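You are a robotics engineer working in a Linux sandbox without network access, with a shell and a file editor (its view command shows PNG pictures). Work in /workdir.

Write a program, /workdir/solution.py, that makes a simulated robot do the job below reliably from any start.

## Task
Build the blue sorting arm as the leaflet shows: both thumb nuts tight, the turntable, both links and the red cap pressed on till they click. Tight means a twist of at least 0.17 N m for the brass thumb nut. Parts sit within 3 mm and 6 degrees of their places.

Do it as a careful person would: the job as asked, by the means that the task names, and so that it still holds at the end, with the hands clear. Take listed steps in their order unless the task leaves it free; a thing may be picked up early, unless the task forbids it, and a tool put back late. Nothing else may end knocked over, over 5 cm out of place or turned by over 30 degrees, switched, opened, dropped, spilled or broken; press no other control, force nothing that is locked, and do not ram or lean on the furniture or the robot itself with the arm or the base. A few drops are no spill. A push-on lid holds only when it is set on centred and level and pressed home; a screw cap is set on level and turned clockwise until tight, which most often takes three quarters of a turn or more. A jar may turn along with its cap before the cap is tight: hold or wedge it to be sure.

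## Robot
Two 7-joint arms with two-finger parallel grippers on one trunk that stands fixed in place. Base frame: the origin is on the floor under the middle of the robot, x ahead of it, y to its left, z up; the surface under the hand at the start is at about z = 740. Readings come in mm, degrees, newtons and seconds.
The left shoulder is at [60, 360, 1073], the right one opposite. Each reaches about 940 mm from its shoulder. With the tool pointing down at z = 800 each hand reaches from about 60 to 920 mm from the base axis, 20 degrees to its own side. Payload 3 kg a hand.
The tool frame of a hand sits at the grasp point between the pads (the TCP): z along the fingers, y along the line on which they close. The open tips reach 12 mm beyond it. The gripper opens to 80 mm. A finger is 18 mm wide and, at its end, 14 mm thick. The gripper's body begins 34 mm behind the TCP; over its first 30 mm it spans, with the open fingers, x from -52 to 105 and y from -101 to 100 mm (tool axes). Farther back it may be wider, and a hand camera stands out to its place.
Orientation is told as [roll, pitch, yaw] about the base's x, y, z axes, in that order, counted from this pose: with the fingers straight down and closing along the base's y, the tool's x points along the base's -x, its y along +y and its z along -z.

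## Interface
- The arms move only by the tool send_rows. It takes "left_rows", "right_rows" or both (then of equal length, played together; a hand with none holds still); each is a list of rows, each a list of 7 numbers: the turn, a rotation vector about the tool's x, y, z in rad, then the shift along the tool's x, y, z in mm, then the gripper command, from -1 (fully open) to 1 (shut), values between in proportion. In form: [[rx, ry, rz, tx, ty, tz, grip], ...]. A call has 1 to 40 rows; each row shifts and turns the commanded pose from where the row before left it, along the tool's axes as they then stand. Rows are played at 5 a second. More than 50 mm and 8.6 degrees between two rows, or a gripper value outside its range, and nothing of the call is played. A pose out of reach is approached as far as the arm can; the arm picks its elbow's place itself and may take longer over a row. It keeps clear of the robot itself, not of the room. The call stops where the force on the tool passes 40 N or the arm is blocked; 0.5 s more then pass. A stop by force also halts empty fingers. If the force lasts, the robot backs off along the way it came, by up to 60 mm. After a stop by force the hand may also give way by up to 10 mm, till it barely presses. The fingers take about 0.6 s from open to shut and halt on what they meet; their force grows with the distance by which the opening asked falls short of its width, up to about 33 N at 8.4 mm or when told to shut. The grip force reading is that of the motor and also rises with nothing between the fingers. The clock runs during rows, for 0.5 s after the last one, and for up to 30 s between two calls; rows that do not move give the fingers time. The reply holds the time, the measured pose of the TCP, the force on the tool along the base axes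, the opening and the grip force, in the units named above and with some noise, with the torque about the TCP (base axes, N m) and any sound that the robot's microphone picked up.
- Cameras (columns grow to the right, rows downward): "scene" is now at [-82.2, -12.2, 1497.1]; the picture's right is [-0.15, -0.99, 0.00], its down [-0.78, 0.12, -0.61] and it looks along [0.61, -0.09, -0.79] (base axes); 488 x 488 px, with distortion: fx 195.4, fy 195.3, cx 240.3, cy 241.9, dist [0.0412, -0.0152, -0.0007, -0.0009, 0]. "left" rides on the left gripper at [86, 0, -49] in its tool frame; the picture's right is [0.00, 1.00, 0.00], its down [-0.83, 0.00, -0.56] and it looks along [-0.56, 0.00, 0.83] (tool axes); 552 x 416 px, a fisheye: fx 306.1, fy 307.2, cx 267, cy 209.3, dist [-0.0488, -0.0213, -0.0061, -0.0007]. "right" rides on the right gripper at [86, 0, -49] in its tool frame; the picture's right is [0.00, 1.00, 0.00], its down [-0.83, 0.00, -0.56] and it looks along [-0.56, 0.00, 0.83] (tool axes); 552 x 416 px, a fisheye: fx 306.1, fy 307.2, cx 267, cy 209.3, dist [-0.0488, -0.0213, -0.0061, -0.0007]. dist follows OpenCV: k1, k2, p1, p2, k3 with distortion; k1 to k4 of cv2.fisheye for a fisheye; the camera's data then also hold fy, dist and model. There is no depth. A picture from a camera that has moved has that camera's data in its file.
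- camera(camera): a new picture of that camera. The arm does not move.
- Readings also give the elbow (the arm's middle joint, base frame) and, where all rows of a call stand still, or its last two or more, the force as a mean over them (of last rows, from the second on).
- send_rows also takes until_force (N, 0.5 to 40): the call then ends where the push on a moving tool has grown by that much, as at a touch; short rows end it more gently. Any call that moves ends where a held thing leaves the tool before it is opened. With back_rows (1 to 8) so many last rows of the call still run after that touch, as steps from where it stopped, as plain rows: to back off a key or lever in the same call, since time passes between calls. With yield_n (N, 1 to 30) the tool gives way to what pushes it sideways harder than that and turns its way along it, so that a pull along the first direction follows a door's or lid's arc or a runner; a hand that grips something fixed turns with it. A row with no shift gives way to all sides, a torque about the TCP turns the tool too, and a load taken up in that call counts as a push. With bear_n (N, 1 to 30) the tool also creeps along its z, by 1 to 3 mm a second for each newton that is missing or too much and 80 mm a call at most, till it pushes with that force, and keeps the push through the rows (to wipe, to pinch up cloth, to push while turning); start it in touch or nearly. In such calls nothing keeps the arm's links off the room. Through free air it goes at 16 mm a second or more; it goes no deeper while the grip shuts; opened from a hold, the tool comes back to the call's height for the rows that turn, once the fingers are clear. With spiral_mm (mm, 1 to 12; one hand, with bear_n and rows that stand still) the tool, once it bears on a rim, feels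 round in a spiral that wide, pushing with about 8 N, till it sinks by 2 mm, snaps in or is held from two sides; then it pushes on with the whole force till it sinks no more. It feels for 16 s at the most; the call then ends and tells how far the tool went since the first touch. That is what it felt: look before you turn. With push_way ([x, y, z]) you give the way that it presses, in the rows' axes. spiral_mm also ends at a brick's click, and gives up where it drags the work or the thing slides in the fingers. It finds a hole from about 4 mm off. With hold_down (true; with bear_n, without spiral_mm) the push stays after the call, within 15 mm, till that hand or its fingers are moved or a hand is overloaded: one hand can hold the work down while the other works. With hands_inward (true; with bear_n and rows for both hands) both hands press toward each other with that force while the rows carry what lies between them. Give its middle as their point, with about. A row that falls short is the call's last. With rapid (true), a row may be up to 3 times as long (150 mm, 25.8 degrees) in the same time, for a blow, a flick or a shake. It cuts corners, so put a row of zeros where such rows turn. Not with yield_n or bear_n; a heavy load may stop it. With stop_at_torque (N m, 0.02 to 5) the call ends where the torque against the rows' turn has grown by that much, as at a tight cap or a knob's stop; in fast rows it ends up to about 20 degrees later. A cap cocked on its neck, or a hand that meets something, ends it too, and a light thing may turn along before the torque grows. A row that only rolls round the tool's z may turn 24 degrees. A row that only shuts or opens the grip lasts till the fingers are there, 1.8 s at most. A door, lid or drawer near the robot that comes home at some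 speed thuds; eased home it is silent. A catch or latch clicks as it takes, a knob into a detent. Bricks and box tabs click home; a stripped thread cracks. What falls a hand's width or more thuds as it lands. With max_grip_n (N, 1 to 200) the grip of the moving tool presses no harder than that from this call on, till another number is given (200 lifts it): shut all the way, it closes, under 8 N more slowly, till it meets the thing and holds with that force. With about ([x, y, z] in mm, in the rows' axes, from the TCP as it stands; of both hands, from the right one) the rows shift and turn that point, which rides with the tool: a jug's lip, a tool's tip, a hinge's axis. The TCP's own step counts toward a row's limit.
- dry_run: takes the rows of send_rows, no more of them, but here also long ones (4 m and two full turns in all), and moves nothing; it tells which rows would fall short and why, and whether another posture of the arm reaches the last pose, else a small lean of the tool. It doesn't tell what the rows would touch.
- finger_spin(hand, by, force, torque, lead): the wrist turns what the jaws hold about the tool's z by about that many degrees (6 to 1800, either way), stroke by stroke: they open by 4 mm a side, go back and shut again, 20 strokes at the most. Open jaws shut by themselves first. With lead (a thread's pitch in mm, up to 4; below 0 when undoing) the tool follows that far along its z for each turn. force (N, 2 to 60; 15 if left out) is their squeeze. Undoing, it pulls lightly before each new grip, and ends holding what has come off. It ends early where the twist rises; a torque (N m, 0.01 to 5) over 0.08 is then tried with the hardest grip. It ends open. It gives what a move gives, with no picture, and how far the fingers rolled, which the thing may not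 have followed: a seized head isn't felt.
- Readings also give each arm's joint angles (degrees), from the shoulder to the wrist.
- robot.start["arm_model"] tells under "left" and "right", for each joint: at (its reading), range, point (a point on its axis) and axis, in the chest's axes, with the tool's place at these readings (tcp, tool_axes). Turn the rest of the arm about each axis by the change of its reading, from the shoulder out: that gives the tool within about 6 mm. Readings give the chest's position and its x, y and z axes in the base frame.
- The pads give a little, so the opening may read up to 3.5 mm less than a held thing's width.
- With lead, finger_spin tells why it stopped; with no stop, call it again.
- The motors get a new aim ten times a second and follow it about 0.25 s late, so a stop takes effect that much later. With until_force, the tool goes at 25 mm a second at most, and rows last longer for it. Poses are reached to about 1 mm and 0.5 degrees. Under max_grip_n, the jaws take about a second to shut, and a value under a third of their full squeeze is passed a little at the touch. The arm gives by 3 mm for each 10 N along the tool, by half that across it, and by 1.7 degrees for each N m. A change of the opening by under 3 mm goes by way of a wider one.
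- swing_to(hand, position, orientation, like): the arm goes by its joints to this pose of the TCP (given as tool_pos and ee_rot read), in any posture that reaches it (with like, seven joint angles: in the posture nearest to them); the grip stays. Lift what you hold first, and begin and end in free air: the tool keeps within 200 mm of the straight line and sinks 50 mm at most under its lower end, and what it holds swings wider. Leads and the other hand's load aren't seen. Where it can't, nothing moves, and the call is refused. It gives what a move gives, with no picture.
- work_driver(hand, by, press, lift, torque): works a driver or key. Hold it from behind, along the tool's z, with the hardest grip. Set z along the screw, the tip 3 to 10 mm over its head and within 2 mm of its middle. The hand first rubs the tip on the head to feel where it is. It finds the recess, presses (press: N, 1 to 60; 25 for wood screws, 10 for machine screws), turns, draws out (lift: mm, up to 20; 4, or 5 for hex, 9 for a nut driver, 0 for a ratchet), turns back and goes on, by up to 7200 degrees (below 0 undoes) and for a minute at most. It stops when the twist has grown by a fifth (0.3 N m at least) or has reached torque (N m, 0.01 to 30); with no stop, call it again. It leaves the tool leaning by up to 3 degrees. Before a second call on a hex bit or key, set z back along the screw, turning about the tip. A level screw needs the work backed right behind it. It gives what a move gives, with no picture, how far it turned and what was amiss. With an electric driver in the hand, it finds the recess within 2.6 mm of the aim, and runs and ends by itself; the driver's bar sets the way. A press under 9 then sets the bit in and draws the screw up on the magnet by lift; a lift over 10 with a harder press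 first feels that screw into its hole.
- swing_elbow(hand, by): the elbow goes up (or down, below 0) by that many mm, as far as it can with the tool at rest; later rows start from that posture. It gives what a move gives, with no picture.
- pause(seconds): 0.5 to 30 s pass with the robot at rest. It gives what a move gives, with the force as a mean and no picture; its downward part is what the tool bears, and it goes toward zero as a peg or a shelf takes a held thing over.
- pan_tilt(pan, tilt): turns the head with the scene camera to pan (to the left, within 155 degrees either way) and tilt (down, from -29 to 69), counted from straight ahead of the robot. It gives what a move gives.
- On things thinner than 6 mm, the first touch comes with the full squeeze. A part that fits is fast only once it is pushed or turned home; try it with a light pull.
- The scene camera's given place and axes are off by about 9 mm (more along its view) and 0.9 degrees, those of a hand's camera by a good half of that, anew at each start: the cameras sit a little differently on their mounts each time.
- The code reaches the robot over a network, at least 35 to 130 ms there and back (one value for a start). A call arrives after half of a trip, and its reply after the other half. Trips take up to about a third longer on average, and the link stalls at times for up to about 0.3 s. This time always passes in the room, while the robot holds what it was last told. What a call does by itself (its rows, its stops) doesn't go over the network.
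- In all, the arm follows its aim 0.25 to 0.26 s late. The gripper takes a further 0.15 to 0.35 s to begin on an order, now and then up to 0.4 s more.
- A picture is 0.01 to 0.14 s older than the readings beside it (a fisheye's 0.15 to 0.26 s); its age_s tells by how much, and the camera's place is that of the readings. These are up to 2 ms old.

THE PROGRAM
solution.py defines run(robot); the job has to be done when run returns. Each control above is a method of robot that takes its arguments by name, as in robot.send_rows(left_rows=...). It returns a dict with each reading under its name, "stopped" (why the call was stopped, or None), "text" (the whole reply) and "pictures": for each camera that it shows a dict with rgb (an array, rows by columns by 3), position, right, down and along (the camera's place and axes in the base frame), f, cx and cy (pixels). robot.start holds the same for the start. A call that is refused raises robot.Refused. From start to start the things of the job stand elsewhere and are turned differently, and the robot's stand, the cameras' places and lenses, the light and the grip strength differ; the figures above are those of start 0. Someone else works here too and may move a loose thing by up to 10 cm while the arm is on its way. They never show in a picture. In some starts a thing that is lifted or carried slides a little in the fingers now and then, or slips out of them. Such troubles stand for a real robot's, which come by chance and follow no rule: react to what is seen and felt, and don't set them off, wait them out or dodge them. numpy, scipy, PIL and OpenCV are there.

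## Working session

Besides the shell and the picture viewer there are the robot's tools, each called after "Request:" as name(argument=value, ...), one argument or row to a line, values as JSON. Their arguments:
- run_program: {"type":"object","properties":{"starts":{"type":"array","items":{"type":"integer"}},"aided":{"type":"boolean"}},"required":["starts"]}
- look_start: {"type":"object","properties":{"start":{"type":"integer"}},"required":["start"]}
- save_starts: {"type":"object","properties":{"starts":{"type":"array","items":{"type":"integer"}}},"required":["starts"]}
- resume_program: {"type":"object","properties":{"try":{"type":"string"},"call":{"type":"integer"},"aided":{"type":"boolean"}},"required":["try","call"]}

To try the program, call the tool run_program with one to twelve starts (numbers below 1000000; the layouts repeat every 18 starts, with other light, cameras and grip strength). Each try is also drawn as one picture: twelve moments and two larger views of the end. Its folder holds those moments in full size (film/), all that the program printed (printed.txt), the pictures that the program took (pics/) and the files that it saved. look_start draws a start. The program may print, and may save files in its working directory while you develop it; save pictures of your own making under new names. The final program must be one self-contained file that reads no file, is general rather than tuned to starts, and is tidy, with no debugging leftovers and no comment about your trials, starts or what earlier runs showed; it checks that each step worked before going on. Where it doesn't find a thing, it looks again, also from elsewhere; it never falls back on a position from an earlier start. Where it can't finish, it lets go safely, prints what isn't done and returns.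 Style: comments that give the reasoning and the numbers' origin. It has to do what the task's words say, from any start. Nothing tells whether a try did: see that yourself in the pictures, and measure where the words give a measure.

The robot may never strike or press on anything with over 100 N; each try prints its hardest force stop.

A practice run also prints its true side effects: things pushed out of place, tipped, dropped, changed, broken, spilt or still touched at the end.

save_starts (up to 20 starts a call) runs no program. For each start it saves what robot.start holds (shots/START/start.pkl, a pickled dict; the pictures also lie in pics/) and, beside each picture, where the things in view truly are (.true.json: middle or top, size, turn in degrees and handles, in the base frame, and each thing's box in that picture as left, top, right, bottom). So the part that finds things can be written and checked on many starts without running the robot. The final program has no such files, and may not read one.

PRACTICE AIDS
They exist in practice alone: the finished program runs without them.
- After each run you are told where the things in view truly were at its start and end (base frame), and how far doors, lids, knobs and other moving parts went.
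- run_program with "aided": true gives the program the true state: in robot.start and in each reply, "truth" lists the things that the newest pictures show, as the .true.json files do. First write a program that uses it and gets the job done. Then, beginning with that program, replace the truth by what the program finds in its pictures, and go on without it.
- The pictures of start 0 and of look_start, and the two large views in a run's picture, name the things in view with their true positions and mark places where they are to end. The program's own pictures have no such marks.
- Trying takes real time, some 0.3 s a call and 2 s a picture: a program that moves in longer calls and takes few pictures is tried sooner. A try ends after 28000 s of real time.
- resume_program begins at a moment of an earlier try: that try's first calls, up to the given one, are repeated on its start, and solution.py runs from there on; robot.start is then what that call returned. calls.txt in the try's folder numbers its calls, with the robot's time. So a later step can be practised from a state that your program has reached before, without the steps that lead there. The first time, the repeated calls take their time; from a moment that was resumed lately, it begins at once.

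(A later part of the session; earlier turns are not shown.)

```bash
cd /workdir && cat src/50_camera.py src/55_find.py src/60_eyes.py
```

```text
# --------------------------------------------------------------------------------------------
# The hand cameras
# --------------------------------------------------------------------------------------------

# Range of hues and least saturation.  The board is a blue of under 0.3, the racks an orange of under 0.55.
HUES = {'blue': (214, 255, 0.33), 'brass': (37, 65, 0.42), 'orange': (16, 39, 0.6), 'red': (-20, 14, 0.42)}


class Camera:
    """A fisheye on a gripper.  Its given place is some mm off, so the mount gets calibrated."""

    def __init__(self, picture, tool):
        axes = Rotation.from_matrix(np.array([picture[k] for k in ('right', 'down', 'along')]).T).as_matrix()
        self.given = self.mount = inv(tool) @ frame(axes, picture['position'])
        self.focal = np.array([picture['f'], picture['fy']])
        self.centre = np.array([picture['cx'], picture['cy']])
        self.lens = np.r_[np.array(picture['dist'])[::-1], 1]
        self.size = np.array(picture['rgb'].shape[1::-1])
        self.field = 0.97 * self.focal[0]   # the picture is black beyond one focal length from its centre

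    def project(self, local):
        off = np.hypot(local[..., 0], local[..., 1]) + 1e-9
        theta = np.arctan2(off, local[..., 2])
        scale = np.where(theta < 1.3, theta * np.polyval(self.lens, theta ** 2), 3.0) / off
        return self.centre + self.focal * scale[..., None] * local[..., :2]

    def rays(self, pixels):
        flat = (pixels - self.centre) / self.focal
        theta = bent = norm(flat)
        for _ in range(8):
            theta = np.minimum(bent / np.polyval(self.lens, theta ** 2), 1.3)
        return np.concatenate([unit(flat) * np.sin(theta)[..., None], np.cos(theta)[..., None]], -1)

    def covers(self, pixels, margin=4):
        return (((pixels > margin) & (pixels < self.size - 1 - margin)).all(-1)
                & (norm(pixels - self.centre) < self.field - margin))



@functools.lru_cache(maxsize=64)
def hand_shape(opening, own):
    """The gripper as something that blocks the view; its own camera sees only fingers and palm."""
    middles, halves = (part[:4 if own else 6] for part in hand_boxes(opening, opening))
    middles, halves = np.vstack([middles, middles[:3] * (1, -1, 1)]), np.vstack([halves, halves[:3]])
    return Shape([box(*zip(middle - half, middle + half)) for middle, half in zip(middles, halves)])


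def hidden(points, eye, things):
    """Which points the things hide from the eye."""
    hid = np.zeros(len(points), bool)
    sights = unit(points - eye)
    for thing in things:
        middle = thing.middle - eye
        passing = ~hid & (middle @ middle - np.maximum(sights @ middle, 0) ** 2 < thing.shape.radius ** 2)
        if passing.any() and thing.shape is not BOARD:
            back = inv(thing.pose)
            hid[passing] = thing.shape.hides(apply(back, points[passing]), apply(back, eye))
    return hid


class View:
    """A picture, with the camera and the tool pose that took it and the hands that may be in it."""

    def __init__(self, rgb, camera, tool, hands):
        self.camera, self.tool, self.hands = camera, tool, hands
        # Exposure differs from picture to picture: bring the brighter parts of the table to one level.
        image = cv2.GaussianBlur(rgb.astype(np.float32), (0, 0), 0.6)
        self.image = image * np.float32(160 / np.percentile(image[:290:3, 60:-60:3].mean(2), 75))

    @property
    def pose(self):
        return self.tool @ self.camera.mount

    @property
    def eye(self):
        return self.pose[:3, 3]

    def project(self, points):
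        return self.camera.project(apply(inv(self.pose), points))

    def rays(self, pixels):
        return self.camera.rays(pixels) @ self.pose[:3, :3].T

    def at_height(self, pixels, z):
        rays = self.rays(pixels)
        return self.eye + rays * ((z - self.eye[2]) / np.minimum(rays[..., 2:], -0.05))

    def sees(self, points, things=()):
        return self.camera.covers(self.project(points)) & ~hidden(points, self.eye, [*self.hands, *things])

    def trace(self, thing, others):
        """The thing's visible edges: points, their pixels, the normals there, and their lengths in pixels."""
        lines = thing.shape.lines(apply(inv(thing.pose), self.eye))
        points = apply(thing.pose, lines[:, :3])
        seen = self.sees(points, [thing, *others])
        points = points[seen]
        pixels = self.project(points)
        along = self.project(points + lines[seen, 3:] @ thing.pose[:3, :3].T * 0.1) - pixels
        return points, pixels, unit(along[:, ::-1] * (-1, 1)), norm(along) * 10 * thing.shape.step

    def match(self, pixels, normals, reach, contrast):
        """How far along each normal the picture has its likeliest edge, and how clear that is (0 to 1)."""
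        steps = np.arange(-reach - 1, reach + 1.01, 0.5)
        along = normals[:, None, ::-1] * (-1, 1)
        across = pixels[:, None] + normals[:, None] * steps[:, None]
        profile = sum(cv2.remap(self.image, (across + along * side).astype(np.float32), None, cv2.INTER_CUBIC)
                      for side in (-1.2, 0, 1.2)) / 3
        slope = norm(profile[:, 2:] - profile[:, :-2])
        before, here, after, steps = slope[:, :-2], slope[:, 1:-1], slope[:, 2:], steps[2:-2]
        peaks = (here >= after) & (here > before) & (here > 2)
        best = np.argmax(peaks * np.sqrt(here) * np.exp(-0.5 * (steps / (0.6 * reach)) ** 2), 1)
        a, b, c, found = (v[np.arange(len(best)), best] for v in (before, here, after, peaks))
        return (steps[best] + 0.25 * found * (a - c) / np.minimum(a - 2 * b + c, -1e-6),
                found * np.clip((b - 2) / (contrast - 2), 0, 1))

    def tensor(self):
        """Products of the picture's slopes (xx, xy, yy), summed over the colours."""
        dx, dy = (cv2.Sobel(self.image, -1, *order) / 8 for order in ((1, 0), (0, 1)))
        return np.dstack([(dx * dx).sum(2), (dx * dy).sum(2), (dy * dy).sum(2)])

    def edge_maps(self):
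        """How clear an edge each pixel has, for each of eight directions of its normal."""
        xx, xy, yy = cv2.split(self.tensor)
        clear = np.clip((np.sqrt(xx + yy) - 3) / 8, 0, 1)
        twice = np.arctan2(2 * xy, xx - yy)
        return [clear * np.clip(2 * np.cos(twice - k * math.pi / 4) - 0.8, 0, 1) for k in range(8)]

    @functools.lru_cache(maxsize=32)
    def tint(self, colour):
        """Which pixels have a part's colour.  Steel mirrors its surroundings, so it is told by its corners."""
        hue, saturation, value = cv2.split(cv2.cvtColor(self.image, cv2.COLOR_RGB2HSV))
        if colour in HUES:
            first, last, least = HUES[colour]
            return ((hue - first) % 360 < last - first) & (saturation > least) & (value > 20)
        if colour == 'steel':
            xx, xy, yy = cv2.split(cv2.GaussianBlur(self.tensor, (0, 0), 3))
            return ((xx + yy) / 2 - np.hypot((xx - yy) / 2, xy) > 12) & (saturation < 0.4)
        # Black and white are judged against what is round them, since the arms cast deep shadows.
        patch = np.ones((round(70 * self.camera.focal[0] / max(self.eye[2] - TABLE, 120)),) * 2)
        if colour == 'black':
            ground = cv2.morphologyEx(cv2.medianBlur(value, 5), cv2.MORPH_CLOSE, patch)
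            return (value < 0.68 * ground) & (value < 125) & (ground > 100) & (saturation < 0.45)
        return (saturation < 0.15) & (value > 150)

    def covered(self, things):
        """The pixels that show these things, with a small margin.  Parts may lie on the base's plate."""
        mask = np.zeros(self.image.shape[:2], np.uint8)
        for thing in [*things, *self.hands]:
            for body in thing.shape.bodies[thing.shape in (BASE, BOARD):]:
                pixels = self.project(apply(thing.pose, body.outline))
                pixels = pixels[norm(pixels - self.camera.centre) < 1.3 * self.camera.field]
                if len(pixels) > 2:
                    cv2.fillConvexPoly(mask, cv2.convexHull(pixels.round().astype(np.int32)), 1)
        return cv2.dilate(mask, np.ones((5, 5))) > 0


def agreement(thing, views, others, slack=1.0):
    """The share of the thing's visible edges that the pictures show, and their length in pixels."""
    shown = length = 1e-6
    for view in views:
        _, pixels, normals, lengths = view.trace(thing, others)
        if len(pixels):
            miss, clear = view.match(pixels, normals, 3, thing.shape.contrast)
            shown += lengths @ (clear * np.exp(-0.5 * (miss / slack) ** 2))
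            length += lengths.sum()
    return shown / length, length


def fit(things, views, others, spread, reaches=(6, 4, 3, 2, 2), axes=SAME, offset=(0, 0, 0), cameras=()):
    """Move the things, as one body, till their edges lie on those in the pictures.

    spread: how far they may be from their present pose (three shifts, three turns, in the given axes).
    reaches: how many pixels to search in each round, beginning at the given offset.
    The mounts of the given cameras are fitted too.
    """
    for thing in things:
        thing.pose = shift(offset) @ thing.pose
    home = frame(axes[:3, :3], things[0].middle)
    # The task gives the error of a hand camera's mount as about 5 mm and 0.5 degrees.
    spread = np.r_[spread, [4, 4, 4, 0.6, 0.6, 0.6] * len(cameras)].reshape(-1, 6)
    stiffness = (spread * np.repeat([1, math.pi / 180], 3)).ravel() ** -2.0
    moved = np.concatenate([offset @ axes[:3, :3], np.zeros(3), *[untwist(inv(c.given) @ c.mount) for c in cameras]])
    for reach in reaches:
        rates, misses, weights = [np.zeros((0, len(moved)))], [[]], [[]]
        for view, thing in itertools.product(views, things):
            points, pixels, normals, lengths = view.trace(thing, [t for t in things + others if t is not thing])
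            if not len(points):
                continue
            miss, clear = view.match(pixels, normals, reach, thing.shape.contrast)
            slope = ((view.project(points[:, None] + 0.1 * np.eye(3)) - pixels[:, None]) @ normals[..., None])[..., 0] * 10
            rate = np.zeros((len(points), len(moved)))
            for i, (pose, sign) in enumerate([(home, 1)] + [(view.pose, -(c is view.camera)) for c in cameras]):
                pull = sign * slope @ pose[:3, :3]
                rate[:, 6 * i:6 * i + 6] = np.c_[pull, np.cross(apply(inv(pose), points), pull)]
            rates.append(rate)
            misses.append(miss)
            weights.append(clear * np.minimum(lengths, 8) / 8)   # neighbouring pixels err alike
        rates, misses, weights = (np.concatenate(v) for v in (rates, misses, weights))
        step = np.zeros(len(moved))
        for width in (0.6, 0.4, 0.3, 0.25, 0.25):
            trust = weights / (1 + ((rates @ step - misses) / (width * reach)) ** 2) ** 2 / (0.3 * reach) ** 2
            step = np.linalg.solve(rates.T * trust @ rates + np.diag(stiffness),
                                   rates.T @ (trust * misses) - stiffness * moved)
        moved += step
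        motion = home @ twist(step[:6]) @ inv(home)
        home = frame(home[:3, :3], apply(motion, home[:3, 3]))
        for thing in things:
            thing.pose = motion @ thing.pose
        for camera, change in zip(cameras, step[6:].reshape(-1, 6)):
            camera.mount = camera.mount @ twist(change)


def merit(share, length):
    """Shown edges count for a pose and missing ones against it, so that of two poses with one
    outline the one wins that also explains the holes and steps."""
    return (share - 0.45) * length


def refine(thing, views, others, spread, axes=SAME, hop=3.5):
    """Fit a thing from its present pose and from a few beside it, since a fit can catch on the
    wrong one of two parallel edges.  Returns the share of its edges that the pictures show."""
    start, best = thing.pose, None
    hops = [k * hop * axes[:3, i] for i in range(3) if spread[i] > hop / 2 for k in BOTH]
    for offset in [np.zeros(3)] + hops:
        thing.pose = start
        fit([thing], views, others, spread, axes=axes, offset=offset)
        found = agreement(thing, views, others)
        if best is None or merit(*found) > merit(*best[0]) + 0.02 * found[1]:
            best = found, thing.pose
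    thing.pose = best[1]
    return best[0][0]
# --------------------------------------------------------------------------------------------
# Finding a part whose place is not known
# --------------------------------------------------------------------------------------------

FREE = (12, 12, 12, 15, 15, 15)   # spread for the fit of a part that may lie anyhow


def moved(poses, points):
    """Points under many poses at once."""
    return points @ poses[..., :3, :3].swapaxes(-1, -2) + poses[..., None, :3, 3]


def patches(kind, views, known, middle, reach, count=5):
    """The places within reach of a point where the views show the part's colour, the strongest first."""
    steps = np.arange(-reach, reach, 4.0)
    grid = np.dstack([*np.meshgrid(middle[0] + steps, middle[1] + steps), np.full((len(steps),) * 2, TABLE + 18)])
    hits, looks = np.zeros((2, *grid.shape[:2]), np.float32)
    for view in views:
        pixels = view.project(grid).astype(np.float32)
        free = ~view.covered(known)
        weight = view.camera.covers(pixels) * (300 / norm(grid - view.eye)) ** 2
        hits += weight * cv2.remap(np.float32(free & view.tint(kind.colour)), pixels, None, cv2.INTER_LINEAR)
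        looks += weight * (cv2.remap(np.float32(free), pixels, None, cv2.INTER_LINEAR) + 0.3)
    size = min(kind.shape.radius, 45) / 4
    heat = cv2.GaussianBlur(hits / (looks + 0.05), (0, 0), 0.4 * size)
    for _ in range(count):
        row, column = np.unravel_index(np.argmax(heat), heat.shape)
        if heat[row, column] < 0.04:
            return
        yield grid[row, column]
        cv2.circle(heat, (int(column), int(row)), round(size), 0, -1)


def guesses(kind, view, known, place, floor, count=6):
    """Poses near a place that suit one picture best: all the part's lies, slid over maps of its edges."""
    shape = kind.shape
    poses, leans = kind.lies
    poses = poses.copy()
    heights = floor + moved(poses, kind.centre[None])[:, 0, 2]
    poses[:, :3, 3] += np.c_[np.tile(place[:2], (len(poses), 1)), np.full(len(poses), floor)]
    ways, lines, counts = shape.aspects
    toward = (view.eye - moved(poses, shape.middle[None])) @ poses[:, :3, :3]
    aspect = np.argmax(toward[:, 0] @ ways.T, 1)
    pixels = view.project(moved(poses, lines[aspect, :, :3]))
    along = view.project(moved(poses, lines[aspect, :, :3] + 0.1 * lines[aspect, :, 3:])) - pixels
    layers = np.round(np.arctan2(along[..., 0], -along[..., 1]) * 8 / math.pi).astype(int) % 8
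    pixels = np.concatenate([pixels, view.project(moved(poses, kind.marrow))], 1)
    layers = np.c_[layers, np.full((len(poses), len(kind.marrow)), 8)]

    # Yaws are 10 degrees apart, so an edge may be off by a twelfth of the radius: the maps are spread by that.
    stride = max(2, round(shape.radius / 12 * view.camera.focal[0] / norm(place - view.eye)))
    maps = [cv2.blur(cv2.dilate(m, np.ones((stride + 1 | 1,) * 2)), (stride | 1,) * 2) for m in view.edge_maps()]
    maps = np.array(maps + [view.tint(kind.colour) | (kind.colour == 'steel')], np.float32)
    maps[:, view.covered(known) | ~view.camera.covers(np.dstack(np.mgrid[:maps.shape[1], :maps.shape[2]][::-1]))] = 0.3
    slides = stride * np.array(list(itertools.product(range(-7, 8), repeat=2)))
    maps = np.pad(maps, ((0, 0), *[(14 * stride,) * 2] * 2), constant_values=0.3)
    pixels = np.clip(pixels.round().astype(int), -7 * stride, view.camera.size - 1 + 7 * stride) + 14 * stride
    index = (layers * maps.shape[1] + pixels[..., 1]) * maps.shape[2] + pixels[..., 0]
    weights = np.r_[np.full(64, 1 / 64), np.full(len(kind.marrow), 0.5 / len(kind.marrow))]
    scores = np.array([maps.ravel()[index + row * maps.shape[2] + column] @ weights for column, row in slides])
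    merit = (scores.max(0) - 0.75) * (counts[aspect] / counts.mean()) ** 0.5 - leans / 1000

    found = []
    for i in np.argsort(-merit)[:300]:
        centre = apply(poses[i], kind.centre)
        pose = shift(view.at_height(view.project(centre) + slides[scores[:, i].argmax()], heights[i]) - centre) @ poses[i]
        if all(np.greater(apart(kind.nearest(pose, other), other, kind.centre), (8, 22)).any() for other in found):
            found.append(pose)
            if len(found) == count:
                break
    return found


def colour_share(kind, pose, views, known):
    """The share of a part's visible pixels that have its colour."""
    points, hits, count = apply(pose, kind.marrow), 0, 1e-6
    for view in views:
        columns, rows = view.project(points[view.sees(points, known)]).round().astype(int).T
        hits, count = hits + view.tint(kind.colour)[rows, columns].sum(), count + len(rows)
    return hits / count


def search(kind, views, known, place, floor):
    """The pose near a place that suits the views best, as (merit, share of shown edges, pose)."""
    views = sorted((v for v in views if v.sees(place[None])[0]), key=lambda v: norm(v.eye - place))[:3]
    found = []
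    for view in views[:2]:
        reach = np.clip(kind.shape.radius / 5 * view.camera.focal[0] / norm(view.eye - place), 4, 12)
        for pose in guesses(kind, view, known, place, floor):
            trial = Thing(kind.shape, pose)
            fit([trial], views, known, FREE, np.geomspace(reach, 2, 7).round())
            found.append((merit(*agreement(trial, views, known)), trial))
    best = (-math.inf, 0, None)
    for _, trial in sorted(found, key=lambda f: -f[0])[:3]:
        refine(trial, views, known, FREE, trial.pose)
        share, length = agreement(trial, views, known)
        sunk = apply(trial.pose, kind.shape.corners)[:, 2].min() < TABLE - 4
        coloured = kind.colour == 'steel' or colour_share(kind, trial.pose, views, known) > 0.4
        if merit(share, length) > best[0] and coloured and not sunk:
            best = merit(share, length), share, trial.pose
    return best
# --------------------------------------------------------------------------------------------
# Looking
# --------------------------------------------------------------------------------------------

def pointing(place, yaw=0, pitch=0):
    """A tool pose with level fingers; a positive pitch lifts the camera."""
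    return shift(place) @ spin(Z, yaw) @ spin(Y, pitch) @ POINTING_DOWN


class Eyes:
    """Takes the hand cameras where they see well, and keeps the room's things up to date."""

    def __init__(self, room):
        self.room = room

    def park(self, arm):
        """Out to its own side, where it is clear of the other arm and of the view."""
        place = np.array([350, math.copysign(500, arm.chain.shoulder[1]), 1080])
        if norm(arm.pose[:3, 3] - place) > 30 and not self.room.travel(arm, pointing(place)):
            raise Trouble(f'the {arm.side} hand has no clear way out')

    def picture(self, arm):
        rgb = arm.robot.camera(camera=arm.side)['pictures'][arm.side]['rgb']
        hands = [Thing(hand_shape(round(a.opening), a is arm), a.pose) for a in self.room.arms]
        return View(rgb, arm.camera, arm.pose, hands)

    def look(self, arm, points, distance, earlier=(), but=None, turned=0):
        """A picture of the points from about that distance, from another side than the earlier views.

        turned: by how much the hand should also be turned from those views.  None if there is no way.
        """
        room, camera, target = self.room, arm.camera, points.mean(0)
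        # The fingers fill the lower third of the picture, so the target is put above the middle.
        spots = [apply(camera.mount, reach * camera.rays(camera.centre + pixel))
                 for pixel in ((0, -55), (-100, -40), (100, -40)) for reach in (distance, 1.35 * distance)]
        turns = [pointing(target, yaw, pitch) for yaw in range(-180, 180, 20) for pitch in (-35, -18, 0, 20)]
        tools = np.array([turn @ shift(-spot) for turn in turns for spot in spots])
        joints, spare = arm.chain.solve(tools)
        eyes = (tools @ camera.mount)[:, :3, 3]
        cost = (np.degrees(abs(joints - arm.joints)).sum(1) / 200 + np.maximum(20 - spare, 0) / 20
                + 3 * np.log(norm(eyes - target)))
        for view in earlier:
            cost += np.maximum(45 - angle(eyes - target, view.eye - target), 0) / 12
            cost += np.maximum(turned - angle(tools[:, :3, 1], view.tool[:3, 1]), 0) / 20
        best = [i for i in np.argsort(cost) if spare[i] > 3]
        load = arm.part and (arm.part, arm.hold)
        for batch in (np.array(best[i:i + 60]) for i in range(0, len(best), 60)):
            batch = batch[room.gaps(arm, tools[batch], joints[batch], arm.opening, load) > 14]
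            for i in batch:
                blocking = [t for t in room.things(but) if t is not room.board]
                blocking += [Thing(hand_shape(round(arm.opening), True), tools[i])]
                other = room.other(arm)
                blocking += [Thing(hand_shape(round(other.opening), False), other.pose)]
                cost[i] += 6 * hidden(points, eyes[i], blocking).mean()
            for i in sorted(batch, key=lambda i: cost[i])[:5]:
                if room.travel(arm, tools[i]):
                    return self.picture(arm)
        return None
```

```bash
cd /workdir && cat dev/log.py dev/collect.py dev/fake.py dev/data.py dev/f3.py dev/l1.py; python3 tab.py | head -80
```

```text
# ---- dev tail: logging and saving of views
import pickle, time, os
LOG = open('log.txt', 'w')
CLOCK = [0.0]
def log(*a):
    print(f'[{CLOCK[0]:6.1f}]', *a, file=LOG, flush=True)
def fmt(T):
    return np.round(T[:3, 3], 1).tolist(), np.round(Rotation.from_matrix(T[:3, :3]).as_euler('xyz', degrees=True), 1).tolist()
_read = Arm.read
def read(self, reply):
    CLOCK[0] = reply.get('clock', CLOCK[0]); self.reply = reply
    _read(self, reply)
    if self.stopped: log('   stop', self.side, self.stopped, np.round(self.force, 1))
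    if reply.get('heard'): log('   heard', reply['heard'])
Arm.read = read
SHOTS = []
class Tap:
    """passes calls on and keeps the last camera reply"""
    def __init__(s, r): s.r = r; s.start = r.start; s.Refused = r.Refused; s.last = None; s.n = 0
    def __getattr__(s, k):
        f = getattr(s.r, k)
        def g(**kw):
            s.n += 1
            out = f(**kw)
            if k == 'camera': s.last = out
            return out
        return g
_picture = Eyes.picture
def picture(self, arm):
    v = _picture(self, arm)
    r = arm.robot.last
    v.number = len(SHOTS); v.truth = r.get('truth')
    SHOTS.append(dict(side=arm.side, call=arm.robot.n, tool=arm.pose, given=arm.camera.given, mount=arm.camera.mount, truth=r.get('truth'), tag=getattr(self, 'tag', ''),
                      pic={k: x for k, x in r['pictures'][arm.side].items() if k != 'rgb'},
                      arms=[(a.opening, a.pose) for a in self.room.arms],
                      poses=[t.pose for t in (self.room.base, self.room.board, self.room.racks, self.room.leaflet, *self.room.parts)]))
    pickle.dump(SHOTS, open('shots.pkl', 'wb'))
    return v
Eyes.picture = picture
_play = Arm.play
def play(self, poses, **options):
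    _play(self, poses, **options)
    d = apart(self.pose, self.aim)
    if not options and (d[0] > 2.5 or d[1] > 1.5): log('   lag', self.side, len(poses), np.round(d, 1), np.degrees(self.joints).round())
Arm.play = play
def run(robot):
    robot = Tap(robot)
    arms = [Arm(robot, s) for s in ('left', 'right')]; L, R = arms
    room = Room(arms); eyes = Eyes(room)
    truth = {}
    def note(ts):
        for t in ts or []: truth[(t['name'], tuple(np.round(np.array(t['centre']) / 8)))] = t
    tr = robot.start['truth']
    note(tr['things'] if isinstance(tr, dict) else tr)
    log(robot.dry_run(left_rows=[[0, 0, 0, 0, 0, -10, -1]])['text'])
    plate = [t for t in truth.values() if 'clamp' in t['name']]
    link = sorted([t for t in truth.values() if 'link' in t['name']], key=lambda t: t['centre'][1])
    B = np.array(plate[0]['centre']) - (-155, 235, 10) if plate else np.array(link[0]['centre']) - (75, 135, 42)
    B[2] = 749; log('B', B)
    room.base.pose = room.board.pose = room.racks.pose = shift(B)
    room.leaflet.pose = shift(B + (150, 0, -9)) @ LEAFLET_LEAN
    def shot(arm, pose, tag):
        eyes.tag = tag
        if room.travel(arm, pose):
            v = eyes.picture(arm); note(v.truth['things'] if isinstance(v.truth, dict) else v.truth)
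        else: log('no way', tag, fmt(pose))
    for arm, k in ((R, -1), (L, 1)):
        try:
            eyes.park(room.other(arm))
            shot(arm, pointing((560, 200 * k, 1060), 0, 15), 'first')
            shot(arm, pointing((B[0] - 40, B[1] + 330 * k, 1040), 0, 15), 'over')
            shot(arm, pointing((B[0] - 10, B[1] + 60 * k, 1040), 0, 5), 'over')
            views = []
            pts = apply(room.base.pose, thin(BASE.edges[:, :3], 25)) + (0, 0, 1)
            for i in range(4):
                eyes.tag = 'calib'
                v = eyes.look(arm, pts, 200, views, room.base, 60)
                log('calib', arm.side, v and fmt(v.tool))
                if v: views.append(v)
            for t in sorted(truth.values(), key=lambda t: t['centre'][1] * k):
                c = np.array(t['centre'])
                if (c[1] - B[1]) * k <= 0 and not (k < 0 and c[1] == B[1]) or any(w in t['name'] for w in ('side plate', 'link')) and c[1] - B[1] in (185, 245): continue
                if 'small' in t['name'] and c[1] - B[1] > 250: continue
                views = []
                for i in range(2):
                    eyes.tag = t['name']
                    v = eyes.look(arm, c + np.array(list(itertools.product(BOTH, BOTH, (0, 1)))) * 8.0, 130 + 0.5 * max(t['size']), views)
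                    log(t['name'], arm.side, v and fmt(v.tool))
                    if v: views.append(v)
        except Trouble as e:
            log('TROUBLE', e)
    eyes.park(L)
    print('done', len(SHOTS), CLOCK[0])
import pickle,json
from sol import *
class Fake:
    def __init__(s,n): s.start=pickle.load(open(f'/workdir/shots/{n}/start.pkl','rb'))
BS=[(570,-95),(620,-95),(620,5),(570,5),(670,-95),(670,55),(620,5),(520,55),(620,-45),(720,-95),(670,5),(620,-145),(620,-145),(670,-95),(720,-45),(620,-45),(570,5),(670,-95)]
def tool(p,yaw=0,pitch=0): return shift(p)@spin(Z,yaw)@spin(Y,pitch)@POINTING_DOWN
def mkroom(n):
    r=Fake(n%18); arms=[Arm(r,s) for s in ('left','right')]; room=Room(arms)
    B=shift(*BS[n%18],749)
    room.base.pose=room.board.pose=room.racks.pose=B
    room.leaflet.pose=B@shift(175,0,-9)@LEAFLET_LEAN
    return room
"""offline access to logged views"""
import pickle,glob,time
from fake import *
def save(name,rgb,k=1):
    if k!=1: rgb=cv2.resize(rgb,None,fx=k,fy=k,interpolation=cv2.INTER_CUBIC)
    cv2.imwrite(name,np.ascontiguousarray(np.clip(rgb,0,255).astype(np.uint8)[:,:,::-1]))
def load(run,only=None):
    d=glob.glob(f'/workdir/runs/{run}')[0]; S=pickle.load(open(d+'/shots.pkl','rb'))
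    fs=[f for f in sorted(glob.glob(d+'/pics/*.png'),key=lambda f:int(f.split('/')[-1].split('_')[0])) if '/000_' not in f and 'scene' not in f]
    cams={}; V=[]
    for i,(s,f) in enumerate(zip(S,fs)):
        assert s['side'] in f.split('/')[-1]
        if only is not None and i not in only: V.append(None); continue
        rgb=cv2.imread(f)[:,:,::-1].copy()
        if s['side'] not in cams:
            c=cams[s['side']]=Camera(dict(s['pic'],rgb=rgb),s['tool']); c.given=s['given']; c.mount=s['mount']
        hands=[Thing(hand_shape(round(o),side==s['side']),p) for side,(o,p) in zip(('left','right'),s['arms'])]
        v=View(rgb,cams[s['side']],s['tool'],hands); v.rgb=rgb; v.tag=s['tag']; v.side=s['side']; v.truth=s['truth']; v.number=i; v.poses=s['poses']; v.shot=s
        V.append(v)
    return V
def truths(V):
    T={}
    for v in V:
        for t in v.truth or []:
            if not any(n==t['name'] and norm(np.array(c)-t['centre'])<5 for n,c in T): T[(t['name'],tuple(t['centre']))]=t
    return list(T.values())
def draw(v,things,centre=None,half=None,k=2,others=(),gamma=.8,text=''):
    if centre is None: A=np.array([[k,0,0],[0,k,0.]]); size=(int(552*k),int(416*k))
    else:
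        c=v.project(np.array(centre,float)); A=np.array([[k,0,k*(half-c[0])],[0,k,k*(half-c[1])]]); size=(int(2*half*k),)*2
    im=cv2.warpAffine(v.rgb,A,size,flags=cv2.INTER_CUBIC); im=(255*(im/255.)**gamma).astype(np.uint8)
    for t in things:
        if t.pose is None: continue
        px=v.trace(t,[o for o in [*things,*others] if o is not t and o.pose is not None])[1]
        for p in px@A[:,:2].T+A[:,2]: cv2.circle(im,(int(round(p[0])),int(round(p[1]))),1,(255,255,0),-1)
    cv2.putText(im,f'{v.number} {text}',(3,14),0,.5,(255,0,0),1)
    return im
def grid(ims,out,cols=4):
    H=max(i.shape[0] for i in ims);W=max(i.shape[1] for i in ims)
    ims=[np.pad(i,((0,H-i.shape[0]),(0,W-i.shape[1]),(0,0))) for i in ims]
    while len(ims)%cols: ims.append(ims[0]*0)
    save(out,np.vstack([np.hstack(ims[i:i+cols]) for i in range(0,len(ims),cols)]))
RUNS=['016_start19']+[f'017_start{n}' for n in (36,38,40,41,43,46,47,48,52,53)]
def startof(run): return int(run.split('start')[1])
def p6(T): return np.round(np.r_[T[:3,3],Rotation.from_matrix(T[:3,:3]).as_euler('xyz',degrees=True)],2)
np.set_printoptions(suppress=True,linewidth=200,precision=2)
def calibrated(run,fixed=False):
    V=load(run); B=shift(*BS[startof(run)%18],749)
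    base=Thing(BASE,B.copy()); vs=[v for v in V if v.tag in('calib','first','over')]
    cams=list({id(v.camera):v.camera for v in vs}.values())
    fit([base],vs,[],(.01,.01,.01,.01,.01,.01) if fixed else (10,10,.3,.1,.1,3),(24,18,14,10,8,6,4,3,2,2,2),cameras=cams)
    return V,base,B
from data import *
import sys
KIND={'large servo':SERVO,'blue bridge':BRIDGE,'round electromagnet':MAGNET,'wooden magnet head':HEAD,'blue forearm':FOREARM,'brass thumb nut':NUT,'blue turntable':TURNTABLE,'red end cap':CAP,'white clamp plate':PLATE,'small servo':SMALL,'blue side plate':SIDE,'blue forked link':LINK}
for run in RUNS[int(sys.argv[1]):int(sys.argv[2])]:
    V,base,B=calibrated(run); room=mkroom(startof(run)); room.base.pose=base.pose
    vs=[v for v in V if v.tag in('first','over','calib')]
    T=[t for t in truths(V) if t['name'] in KIND]
    def err(p):
        t=min((t for t in T if KIND[t['name']] is p.kind),key=lambda t:norm(p.middle-t['centre'])); return np.round(p.middle-t['centre'],1),round(angle(p.pose[:3,2],Z)),t['tilt']
    for p in room.parts:
        if p.rack is not None: p.pose=base.pose@p.rack
    out=[]
    for p in room.parts:
        if p.rack is not None:
            near=sorted([v for v in vs if v.sees(p.middle[None])[0]],key=lambda v:norm(v.eye-p.middle))[:4]
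            a=refine(p,near,room.things(p),(3,3,1,3,3,3)); out.append(f'{p.kind.name[:6]} {a:.2f} {norm(err(p)[0]):.1f}')
            if a<.5: p.pose=None
    print(run[-7:],' | '.join(out))
    for p in sorted(room.lost(),key=lambda p:(p.kind.colour=='steel',-p.shape.radius)):
        t0=time.time(); res=[]
        for place in patches(p.kind,vs,room.things(),base.pose[:3,3]+(-35,0,0),480):
            res.append(search(p.kind,vs,room.things(),place,room.floor(place)))
        if not res: print('   ',p.name,'no patch'); continue
        m,a,p.pose=max(res,key=lambda r:r[0])
        print(f'    {p.kind.name:14s}',*(err(p) if p.pose is not None else ['NONE']),' '.join(f'{r[0]:.0f}/{r[1]:.2f}' for r in res),f't={time.time()-t0:.1f}')
from data import *
ims=[]
for run in RUNS:
    V,base,B=calibrated(run); vs=[v for v in V if v.tag in('first','over')]
    feet=np.array([[base.pose@shift(d,0,-MAT)@spin(Z,yaw) for yaw in np.arange(-15,15.1,.75)] for d in range(140,300,2)])
    P=moved(feet,np.linspace(-150,150,40)[:,None]*Y); hit=look=0
    for v in vs:
        px=v.project(P.reshape(len(P),-1,3)).astype(np.float32); free=np.float32(~v.covered([]))
        clear=np.max(v.edge_maps(),0)
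        ok=v.camera.covers(px)*cv2.remap(free,px,None,0)
        hit=hit+(ok*cv2.remap(clear,px,None,1)).reshape(P.shape[:3]).sum(2); look=look+ok.reshape(P.shape[:3]).sum(2)
    s=hit/(look+10); best=s.max(1); i=np.argmax(best>.75*best.max()); j=s[i].argmax()
    print(run[-2:],140+2*i,-15+.75*j,best[max(i-5,0):i+8].round(2),best.max().round(2))
    res=[]
    for dy in range(-60,61,12):
      for lean in (15,22,30):
        t=Thing(Shape([box((0,1),424,(0,300))],10.),feet[i,j]@shift(0,dy,0)@spin(Y,lean)); fit([t],V[:7],[],(4,10,4,.1,8,1),(8,6,4,3,2)); res.append((agreement(t,V[:7],[])[0],t))
    a,t=max(res,key=lambda r:r[0]); print('    ',round(a,2),p6(inv(B)@t.pose))
    if len(ims)<8: ims+=[draw(V[2],[t],k=.8),draw(V[1],[t],k=.8)]
grid(ims,'../v/a.png',4)
0 [408.9, 35.5, 1061.1] [397.8, -411.1, 1062.2] [0.0, 0.0, 0.0] [0.0, 0.0, 0.0] [-0.0, -0.0, 1072.9] [-8.5, 52.2] 306.1 (416, 552, 3) (488, 488, 3)
1 [595.2, 122.0, 1002.0] [489.3, -398.8, 1021.4] [0.0, 0.0, 0.0] [0.0, 0.0, 0.0] [0.1, 0.1, 1072.9] [-7.4, 54.5] 306.1 (416, 552, 3) (488, 488, 3)
2 [406.4, 58.3, 1081.3] [569.3, -323.3, 1030.4] [0.0, 0.0, 0.0] [0.0, 0.0, 0.0] [0.0, -0.0, 1073.0] [-6.4, 46.6] 306.1 (416, 552, 3) (488, 488, 3)
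3 [675.5, 147.0, 1037.2] [568.6, -310.1, 1025.6] [0.0, 0.0, 0.0] [0.0, 0.0, 0.0] [-0.2, 0.1, 1072.8] [-1.4, 49.0] 306.1 (416, 552, 3) (488, 488, 3)
4 [552.7, 132.2, 1029.6] [429.4, -306.1, 1046.7] [0.0, 0.0, 0.0] [0.0, 0.0, 0.0] [0.0, -0.1, 1072.9] [-3.7, 56.4] 306.1 (416, 552, 3) (488, 488, 3)
5 [580.5, 246.8, 1068.1] [624.0, -261.6, 1001.3] [0.0, 0.0, 0.0] [0.0, 0.0, 0.0] [-0.2, 0.1, 1073.2] [-0.5, 40.8] 306.1 (416, 552, 3) (488, 488, 3)
6 [682.5, 143.6, 1061.7] [541.9, -292.1, 1011.1] [0.0, 0.0, 0.0] [0.0, 0.0, 0.0] [0.1, -0.0, 1073.0] [-2.1, 56.4] 306.1 (416, 552, 3) (488, 488, 3)
7 [506.4, 155.9, 1077.9] [611.7, -304.8, 1074.7] [0.0, 0.0, 0.0] [0.0, 0.0, 0.0] [-0.1, 0.1, 1072.8] [0.4, 52.7] 306.1 (416, 552, 3) (488, 488, 3)
8 [500.2, 141.0, 1058.5] [443.2, -284.9, 995.3] [0.0, 0.0, 0.1] [0.0, 0.0, 0.0] [0.0, -0.1, 1073.2] [-8.8, 58.1] 306.1 (416, 552, 3) (488, 488, 3)
9 [416.4, 581.6, 1054.2] [527.3, -416.4, 1059.6] [0.0, 0.0, 0.0] [0.0, 0.0, 0.0] [0.0, 0.0, 1072.9] [-3.8, 39.7] 306.1 (416, 552, 3) (488, 488, 3)
10 [513.3, 121.3, 992.5] [544.1, -258.6, 1043.4] [0.0, 0.0, 0.0] [0.0, 0.0, 0.0] [-0.1, 0.0, 1073.0] [5.0, 56.5] 306.1 (416, 552, 3) (488, 488, 3)
11 [481.3, 60.8, 999.2] [505.8, -446.5, 1095.3] [0.0, 0.0, 0.0] [0.0, 0.0, 0.0] [-0.2, -0.0, 1073.1] [-7.4, 44.5] 306.1 (416, 552, 3) (488, 488, 3)
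12 [484.9, -19.5, 997.0] [419.3, -485.9, 1096.1] [0.0, 0.0, 0.0] [0.0, 0.0, 0.0] [-0.1, -0.1, 1072.8] [-19.0, 45.0] 306.1 (416, 552, 3) (488, 488, 3)
13 [653.5, 181.7, 994.3] [531.0, -351.7, 1015.8] [0.0, 0.0, 0.0] [0.0, 0.0, 0.0] [0.1, 0.0, 1073.1] [-0.8, 55.1] 306.1 (416, 552, 3) (488, 488, 3)
14 [572.8, 138.7, 1055.7] [545.5, -279.0, 1047.3] [0.0, 0.0, 0.0] [0.0, 0.0, 0.0] [0.0, 0.1, 1072.9] [-14.4, 52.8] 306.1 (416, 552, 3) (488, 488, 3)
15 [524.2, 149.5, 1033.7] [545.4, -355.6, 1089.4] [0.0, 0.0, 0.0] [0.0, 0.0, 0.0] [-0.1, 0.1, 1073.0] [-15.3, 45.1] 306.1 (416, 552, 3) (488, 488, 3)
16 [446.1, 260.4, 1069.6] [540.3, -167.0, 1004.2] [0.0, 0.0, 0.0] [0.0, 0.0, 0.0] [-0.2, 0.1, 1072.8] [3.9, 51.0] 306.1 (416, 552, 3) (488, 488, 3)
17 [482.4, 51.9, 1018.6] [519.8, -413.1, 998.0] [0.0, 0.0, 0.0] [0.0, 0.0, 0.0] [-0.0, -0.1, 1072.9] [-13.9, 43.1] 306.1 (416, 552, 3) (488, 488, 3)
large servo
   0 [349.0, -84.0, 764.0] [20.0, 54.0, 48.0] -28.0 0 [740.0, 787.0] 
   1 [436.0, -96.0, 773.0] [20.0, 54.0, 48.0] -95.0 0 [749.0, 796.0] 
   2 [522.0, -126.0, 773.0] [20.0, 54.0, 48.0] 90.0 0 [749.0, 796.0] 
   3 [559.0, -119.0, 773.0] [20.0, 54.0, 48.0] 139.0 0 [749.0, 796.0] 
   4 [541.0, 15.0, 773.0] [20.0, 54.0, 48.0] -66.0 0 [749.0, 796.0] 
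   5 [432.0, 178.0, 750.0] [20.0, 54.0, 48.0] -4.0 90 [740.0, 760.0] 
   6 [399.0, 9.0, 764.0] [20.0, 54.0, 48.0] 26.0 0 [740.0, 787.0] 
   7 [454.0, 436.0, 750.0] [20.0, 54.0, 48.0] 32.0 90 [740.0, 760.0] 
   8 [541.0, 148.0, 773.0] [20.0, 54.0, 48.0] 48.0 0 [749.0, 796.0] 
   9 [616.0, 40.0, 773.0] [20.0, 54.0, 48.0] -114.0 0 [749.0, 796.0] 
   10 [667.0, -113.0, 773.0] [20.0, 54.0, 48.0] 42.0 0 [749.0, 796.0] 
   11 [533.0, 212.0, 769.0] [20.0, 54.0, 48.0] -34.0 16 [738.0, 799.0] 
   12 [472.0, -17.0, 773.0] [20.0, 54.0, 48.0] 125.0 0 [749.0, 796.0] 
   13 [604.0, 264.0, 769.0] [20.0, 54.0, 48.0] 19.0 15 [738.0, 799.0] 
   14 [488.0, 227.0, 764.0] [20.0, 54.0, 48.0] 174.0 0 [740.0, 787.0] 
   15 [478.0, 76.0, 773.0] [20.0, 54.0, 48.0] -14.0 0 [749.0, 796.0] 
   16 [433.0, 391.0, 764.0] [20.0, 54.0, 48.0] 27.0 0 [740.0, 787.0] 
   17 [449.0, 174.0, 764.0] [20.0, 54.0, 48.0] -162.0 0 [740.0, 787.0] 
white clamp plate
   0 [415.0, 140.0, 759.0] [136.0, 36.0, 5.0] -90.0 0 [757.0, 762.0] 
   1 [465.0, 140.0, 759.0] [136.0, 36.0, 5.0] -90.0 0 [757.0, 762.0] 
   2 [465.0, 240.0, 759.0] [136.0, 36.0, 5.0] -90.0 0 [757.0, 762.0] 
   3 [415.0, 240.0, 759.0] [136.0, 36.0, 5.0] -90.0 0 [757.0, 762.0] 
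   4 [515.0, 140.0, 759.0] [136.0, 36.0, 5.0] -90.0 0 [757.0, 762.0] 
   5 [515.0, 290.0, 759.0] [136.0, 36.0, 5.0] -90.0 0 [757.0, 762.0] 
   6 [465.0, 240.0, 759.0] [136.0, 36.0, 5.0] -90.0 0 [757.0, 762.0] 
   7 [365.0, 290.0, 759.0] [136.0, 36.0, 5.0] -90.0 0 [757.0, 762.0] 
   8 [465.0, 190.0, 759.0] [136.0, 36.0, 5.0] -90.0 0 [757.0, 762.0] 
   9 [565.0, 140.0, 759.0] [136.0, 36.0, 5.0] -90.0 0 [757.0, 762.0] 
   10 [515.0, 240.0, 759.0] [136.0, 36.0, 5.0] -90.0 0 [757.0, 762.0] 
   11 [465.0, 90.0, 759.0] [136.0, 36.0, 5.0] -90.0 0 [757.0, 762.0] 
   12 [465.0, 90.0, 759.0] [136.0, 36.0, 5.0] -90.0 0 [757.0, 762.0] 
   13 [515.0, 140.0, 759.0] [136.0, 36.0, 5.0] -90.0 0 [757.0, 762.0] 
   14 [565.0, 190.0, 759.0] [136.0, 36.0, 5.0] -90.0 0 [757.0, 762.0] 
   15 [465.0, 190.0, 759.0] [136.0, 36.0, 5.0] -90.0 0 [757.0, 762.0] 
   16 [415.0, 240.0, 759.0] [136.0, 36.0, 5.0] -90.0 0 [757.0, 762.0] 
   17 [515.0, 140.0, 759.0] [136.0, 36.0, 5.0] -90.0 0 [757.0, 762.0] 
blue side plate
   0 [630.0, 205.0, 778.0] [5.0, 48.0, 58.0] -90.0 0 [749.0, 807.0] 
   0 [630.0, 150.0, 778.0] [5.0, 48.0, 58.0] -90.0 0 [749.0, 807.0] 
   1 [680.0, 205.0, 778.0] [5.0, 48.0, 58.0] -90.0 0 [749.0, 807.0] 
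   1 [680.0, 150.0, 778.0] [5.0, 48.0, 58.0] -90.0 0 [749.0, 807.0] 
   2 [680.0, 305.0, 778.0] [5.0, 48.0, 58.0] -90.0 0 [749.0, 807.0] 
   2 [680.0, 250.0, 778.0] [5.0, 48.0, 58.0] -90.0 0 [749.0, 807.0] 
   3 [630.0, 305.0, 778.0] [5.0, 48.0, 58.0] -90.0 0 [749.0, 807.0] 
   3 [630.0, 250.0, 778.0] [5.0, 48.0, 58.0] -90.0 0 [749.0, 807.0] 
   4 [730.0, 205.0, 778.0] [5.0, 48.0, 58.0] -90.0 0 [749.0, 807.0] 
   4 [730.0, 150.0, 778.0] [5.0, 48.0, 58.0] -90.0 0 [749.0, 807.0] 
   5 [730.0, 355.0, 778.0] [5.0, 48.0, 58.0] -90.0 0 [749.0, 807.0] 
   5 [730.0, 300.0, 778.0] [5.0, 48.0, 58.0] -90.0 0 [749.0, 807.0] 
   6 [680.0, 305.0, 778.0] [5.0, 48.0, 58.0] -90.0 0 [749.0, 807.0] 
   6 [680.0, 250.0, 778.0] [5.0, 48.0, 58.0] -90.0 0 [749.0, 807.0] 
   7 [580.0, 355.0, 778.0] [5.0, 48.0, 58.0] -90.0 0 [749.0, 807.0] 
   7 [580.0, 300.0, 778.0] [5.0, 48.0, 58.0] -90.0 0 [749.0, 807.0] 
   8 [680.0, 255.0, 778.0] [5.0, 48.0, 58.0] -90.0 0 [749.0, 807.0] 
   8 [680.0, 200.0, 778.0] [5.0, 48.0, 58.0] -90.0 0 [749.0, 807.0] 
   9 [780.0, 205.0, 778.0] [5.0, 48.0, 58.0] -90.0 0 [749.0, 807.0] 
   9 [780.0, 150.0, 778.0] [5.0, 48.0, 58.0] -90.0 0 [749.0, 807.0] 
   10 [730.0, 305.0, 778.0] [5.0, 48.0, 58.0] -90.0 0 [749.0, 807.0] 
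   10 [730.0, 250.0, 778.0] [5.0, 48.0, 58.0] -90.0 0 [749.0, 807.0] 
   11 [680.0, 155.0, 778.0] [5.0, 48.0, 58.0] -90.0 0 [749.0, 807.0] 
```

```bash
cd /workdir && ls runs | tail -20; ls v | head -50; ls shots | head -30; cat runs/016_start19/log.txt | head -60
```

```text
007_start26
008_start1
009_start1
010_start1
011_start1
012_start1
013_start1
014_start1
015_start1
016_start19
017_start36
017_start38
017_start40
017_start41
017_start43
017_start46
017_start47
017_start48
017_start52
017_start53
a.png
b.png
c.png
d.png
e.png
f1.txt
f_19.png
f_36.png
f_38.png
f_40.png
f_41.png
f_43.png
f_46.png
f_47.png
f_48.png
f_52.png
f_53.png
l0.png
l1.png
l2.png
l3.png
o1.txt
o2.txt
0
1
10
11
12
13
14
15
16
17
2
3
4
5
6
7
8
9
[   0.0] every row is in reach
[   0.0] B [620. -95. 749.]
[  13.0] calib right ([601.1, -171.3, 881.9], [179.9, -20.1, 160.2])
[  17.8] calib right ([654.7, -117.3, 884.4], [179.9, 18.0, -80.1])
[  22.1] calib right ([603.4, -33.2, 889.8], [180.0, -0.2, -20.2])
[  25.5] calib right ([546.9, -32.2, 884.3], [180.0, 18.2, 60.1])
[  27.8] large servo right ([472.4, -132.3, 863.5], [-179.8, 18.0, 40.1])
[  30.1] large servo right ([395.5, -63.8, 862.3], [179.9, 17.9, 59.9])
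[  34.4] blue turntable right ([504.3, -287.2, 860.2], [179.9, 17.9, 20.0])
[  38.0] blue turntable right ([447.3, -187.7, 859.2], [180.0, 18.0, 39.9])
[  40.5] round electromagnet right ([424.7, -297.3, 866.9], [-179.9, 18.0, 20.3])
[  42.7] round electromagnet right ([372.7, -203.7, 865.4], [179.9, 18.0, 39.9])
[  46.1] blue forearm right ([647.1, -392.7, 905.0], [180.0, 0.0, 0.0])
[  48.0] blue forearm right ([625.5, -270.5, 906.9], [179.9, -0.1, 20.0])
[  51.2] blue bridge right ([446.1, -403.6, 858.5], [-179.8, 18.2, 0.1])
[  54.7] blue bridge right ([426.3, -291.5, 856.4], [180.0, 18.1, 19.9])
[  58.4] wooden magnet head right ([506.0, -385.2, 851.9], [180.0, -0.1, -0.1])
[  63.1] wooden magnet head right ([533.0, -384.1, 855.9], [-180.0, 17.9, -99.9])
[  76.3] calib left ([563.7, -158.6, 887.3], [180.0, 0.0, 160.1])
[  79.4] calib left ([645.0, -85.2, 887.1], [179.9, -0.2, 100.0])
[  84.9] calib left ([582.4, -158.9, 889.6], [-179.8, 0.0, 0.0])
[  87.8] calib left ([545.4, -158.4, 882.1], [179.8, 17.8, -59.9])
[  90.6] brass thumb nut left ([530.5, 44.4, 869.6], [-179.7, 18.0, -40.0])
[  93.3] brass thumb nut left ([430.1, -42.8, 870.8], [179.9, 18.0, -59.9])
[  96.5] red end cap left ([589.7, 70.0, 865.2], [179.8, 18.2, -20.3])
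[  98.9] red end cap left ([524.6, -42.9, 862.3], [179.9, 18.0, -39.8])
[ 101.9] brass thumb nut left ([632.9, 79.6, 869.2], [179.8, 18.0, -20.0])
[ 104.5] brass thumb nut left ([566.4, -38.4, 870.5], [-179.8, 18.2, -39.7])
[ 106.6] blue forked link left ([664.7, -6.7, 890.3], [-179.8, 0.0, -20.4])
[ 108.5] blue forked link left ([682.3, 93.0, 892.6], [179.7, -0.3, 0.0])
[ 110.8] small servo left ([601.2, 117.6, 856.0], [-179.9, 18.0, 19.9])
[ 116.1] small servo left ([612.8, 96.3, 852.1], [-179.8, 0.0, 120.1])
[ 118.4] white clamp plate left ([542.5, 135.5, 872.5], [179.8, -20.0, 120.0])
[ 120.5] white clamp plate left ([428.0, 90.9, 881.5], [179.9, -0.3, 140.1])
[ 123.6] blue side plate left ([668.6, 208.7, 879.3], [-179.9, 17.8, 159.9])
[ 126.1] blue side plate left ([719.9, 237.0, 867.2], [179.9, 18.2, 119.8])
```

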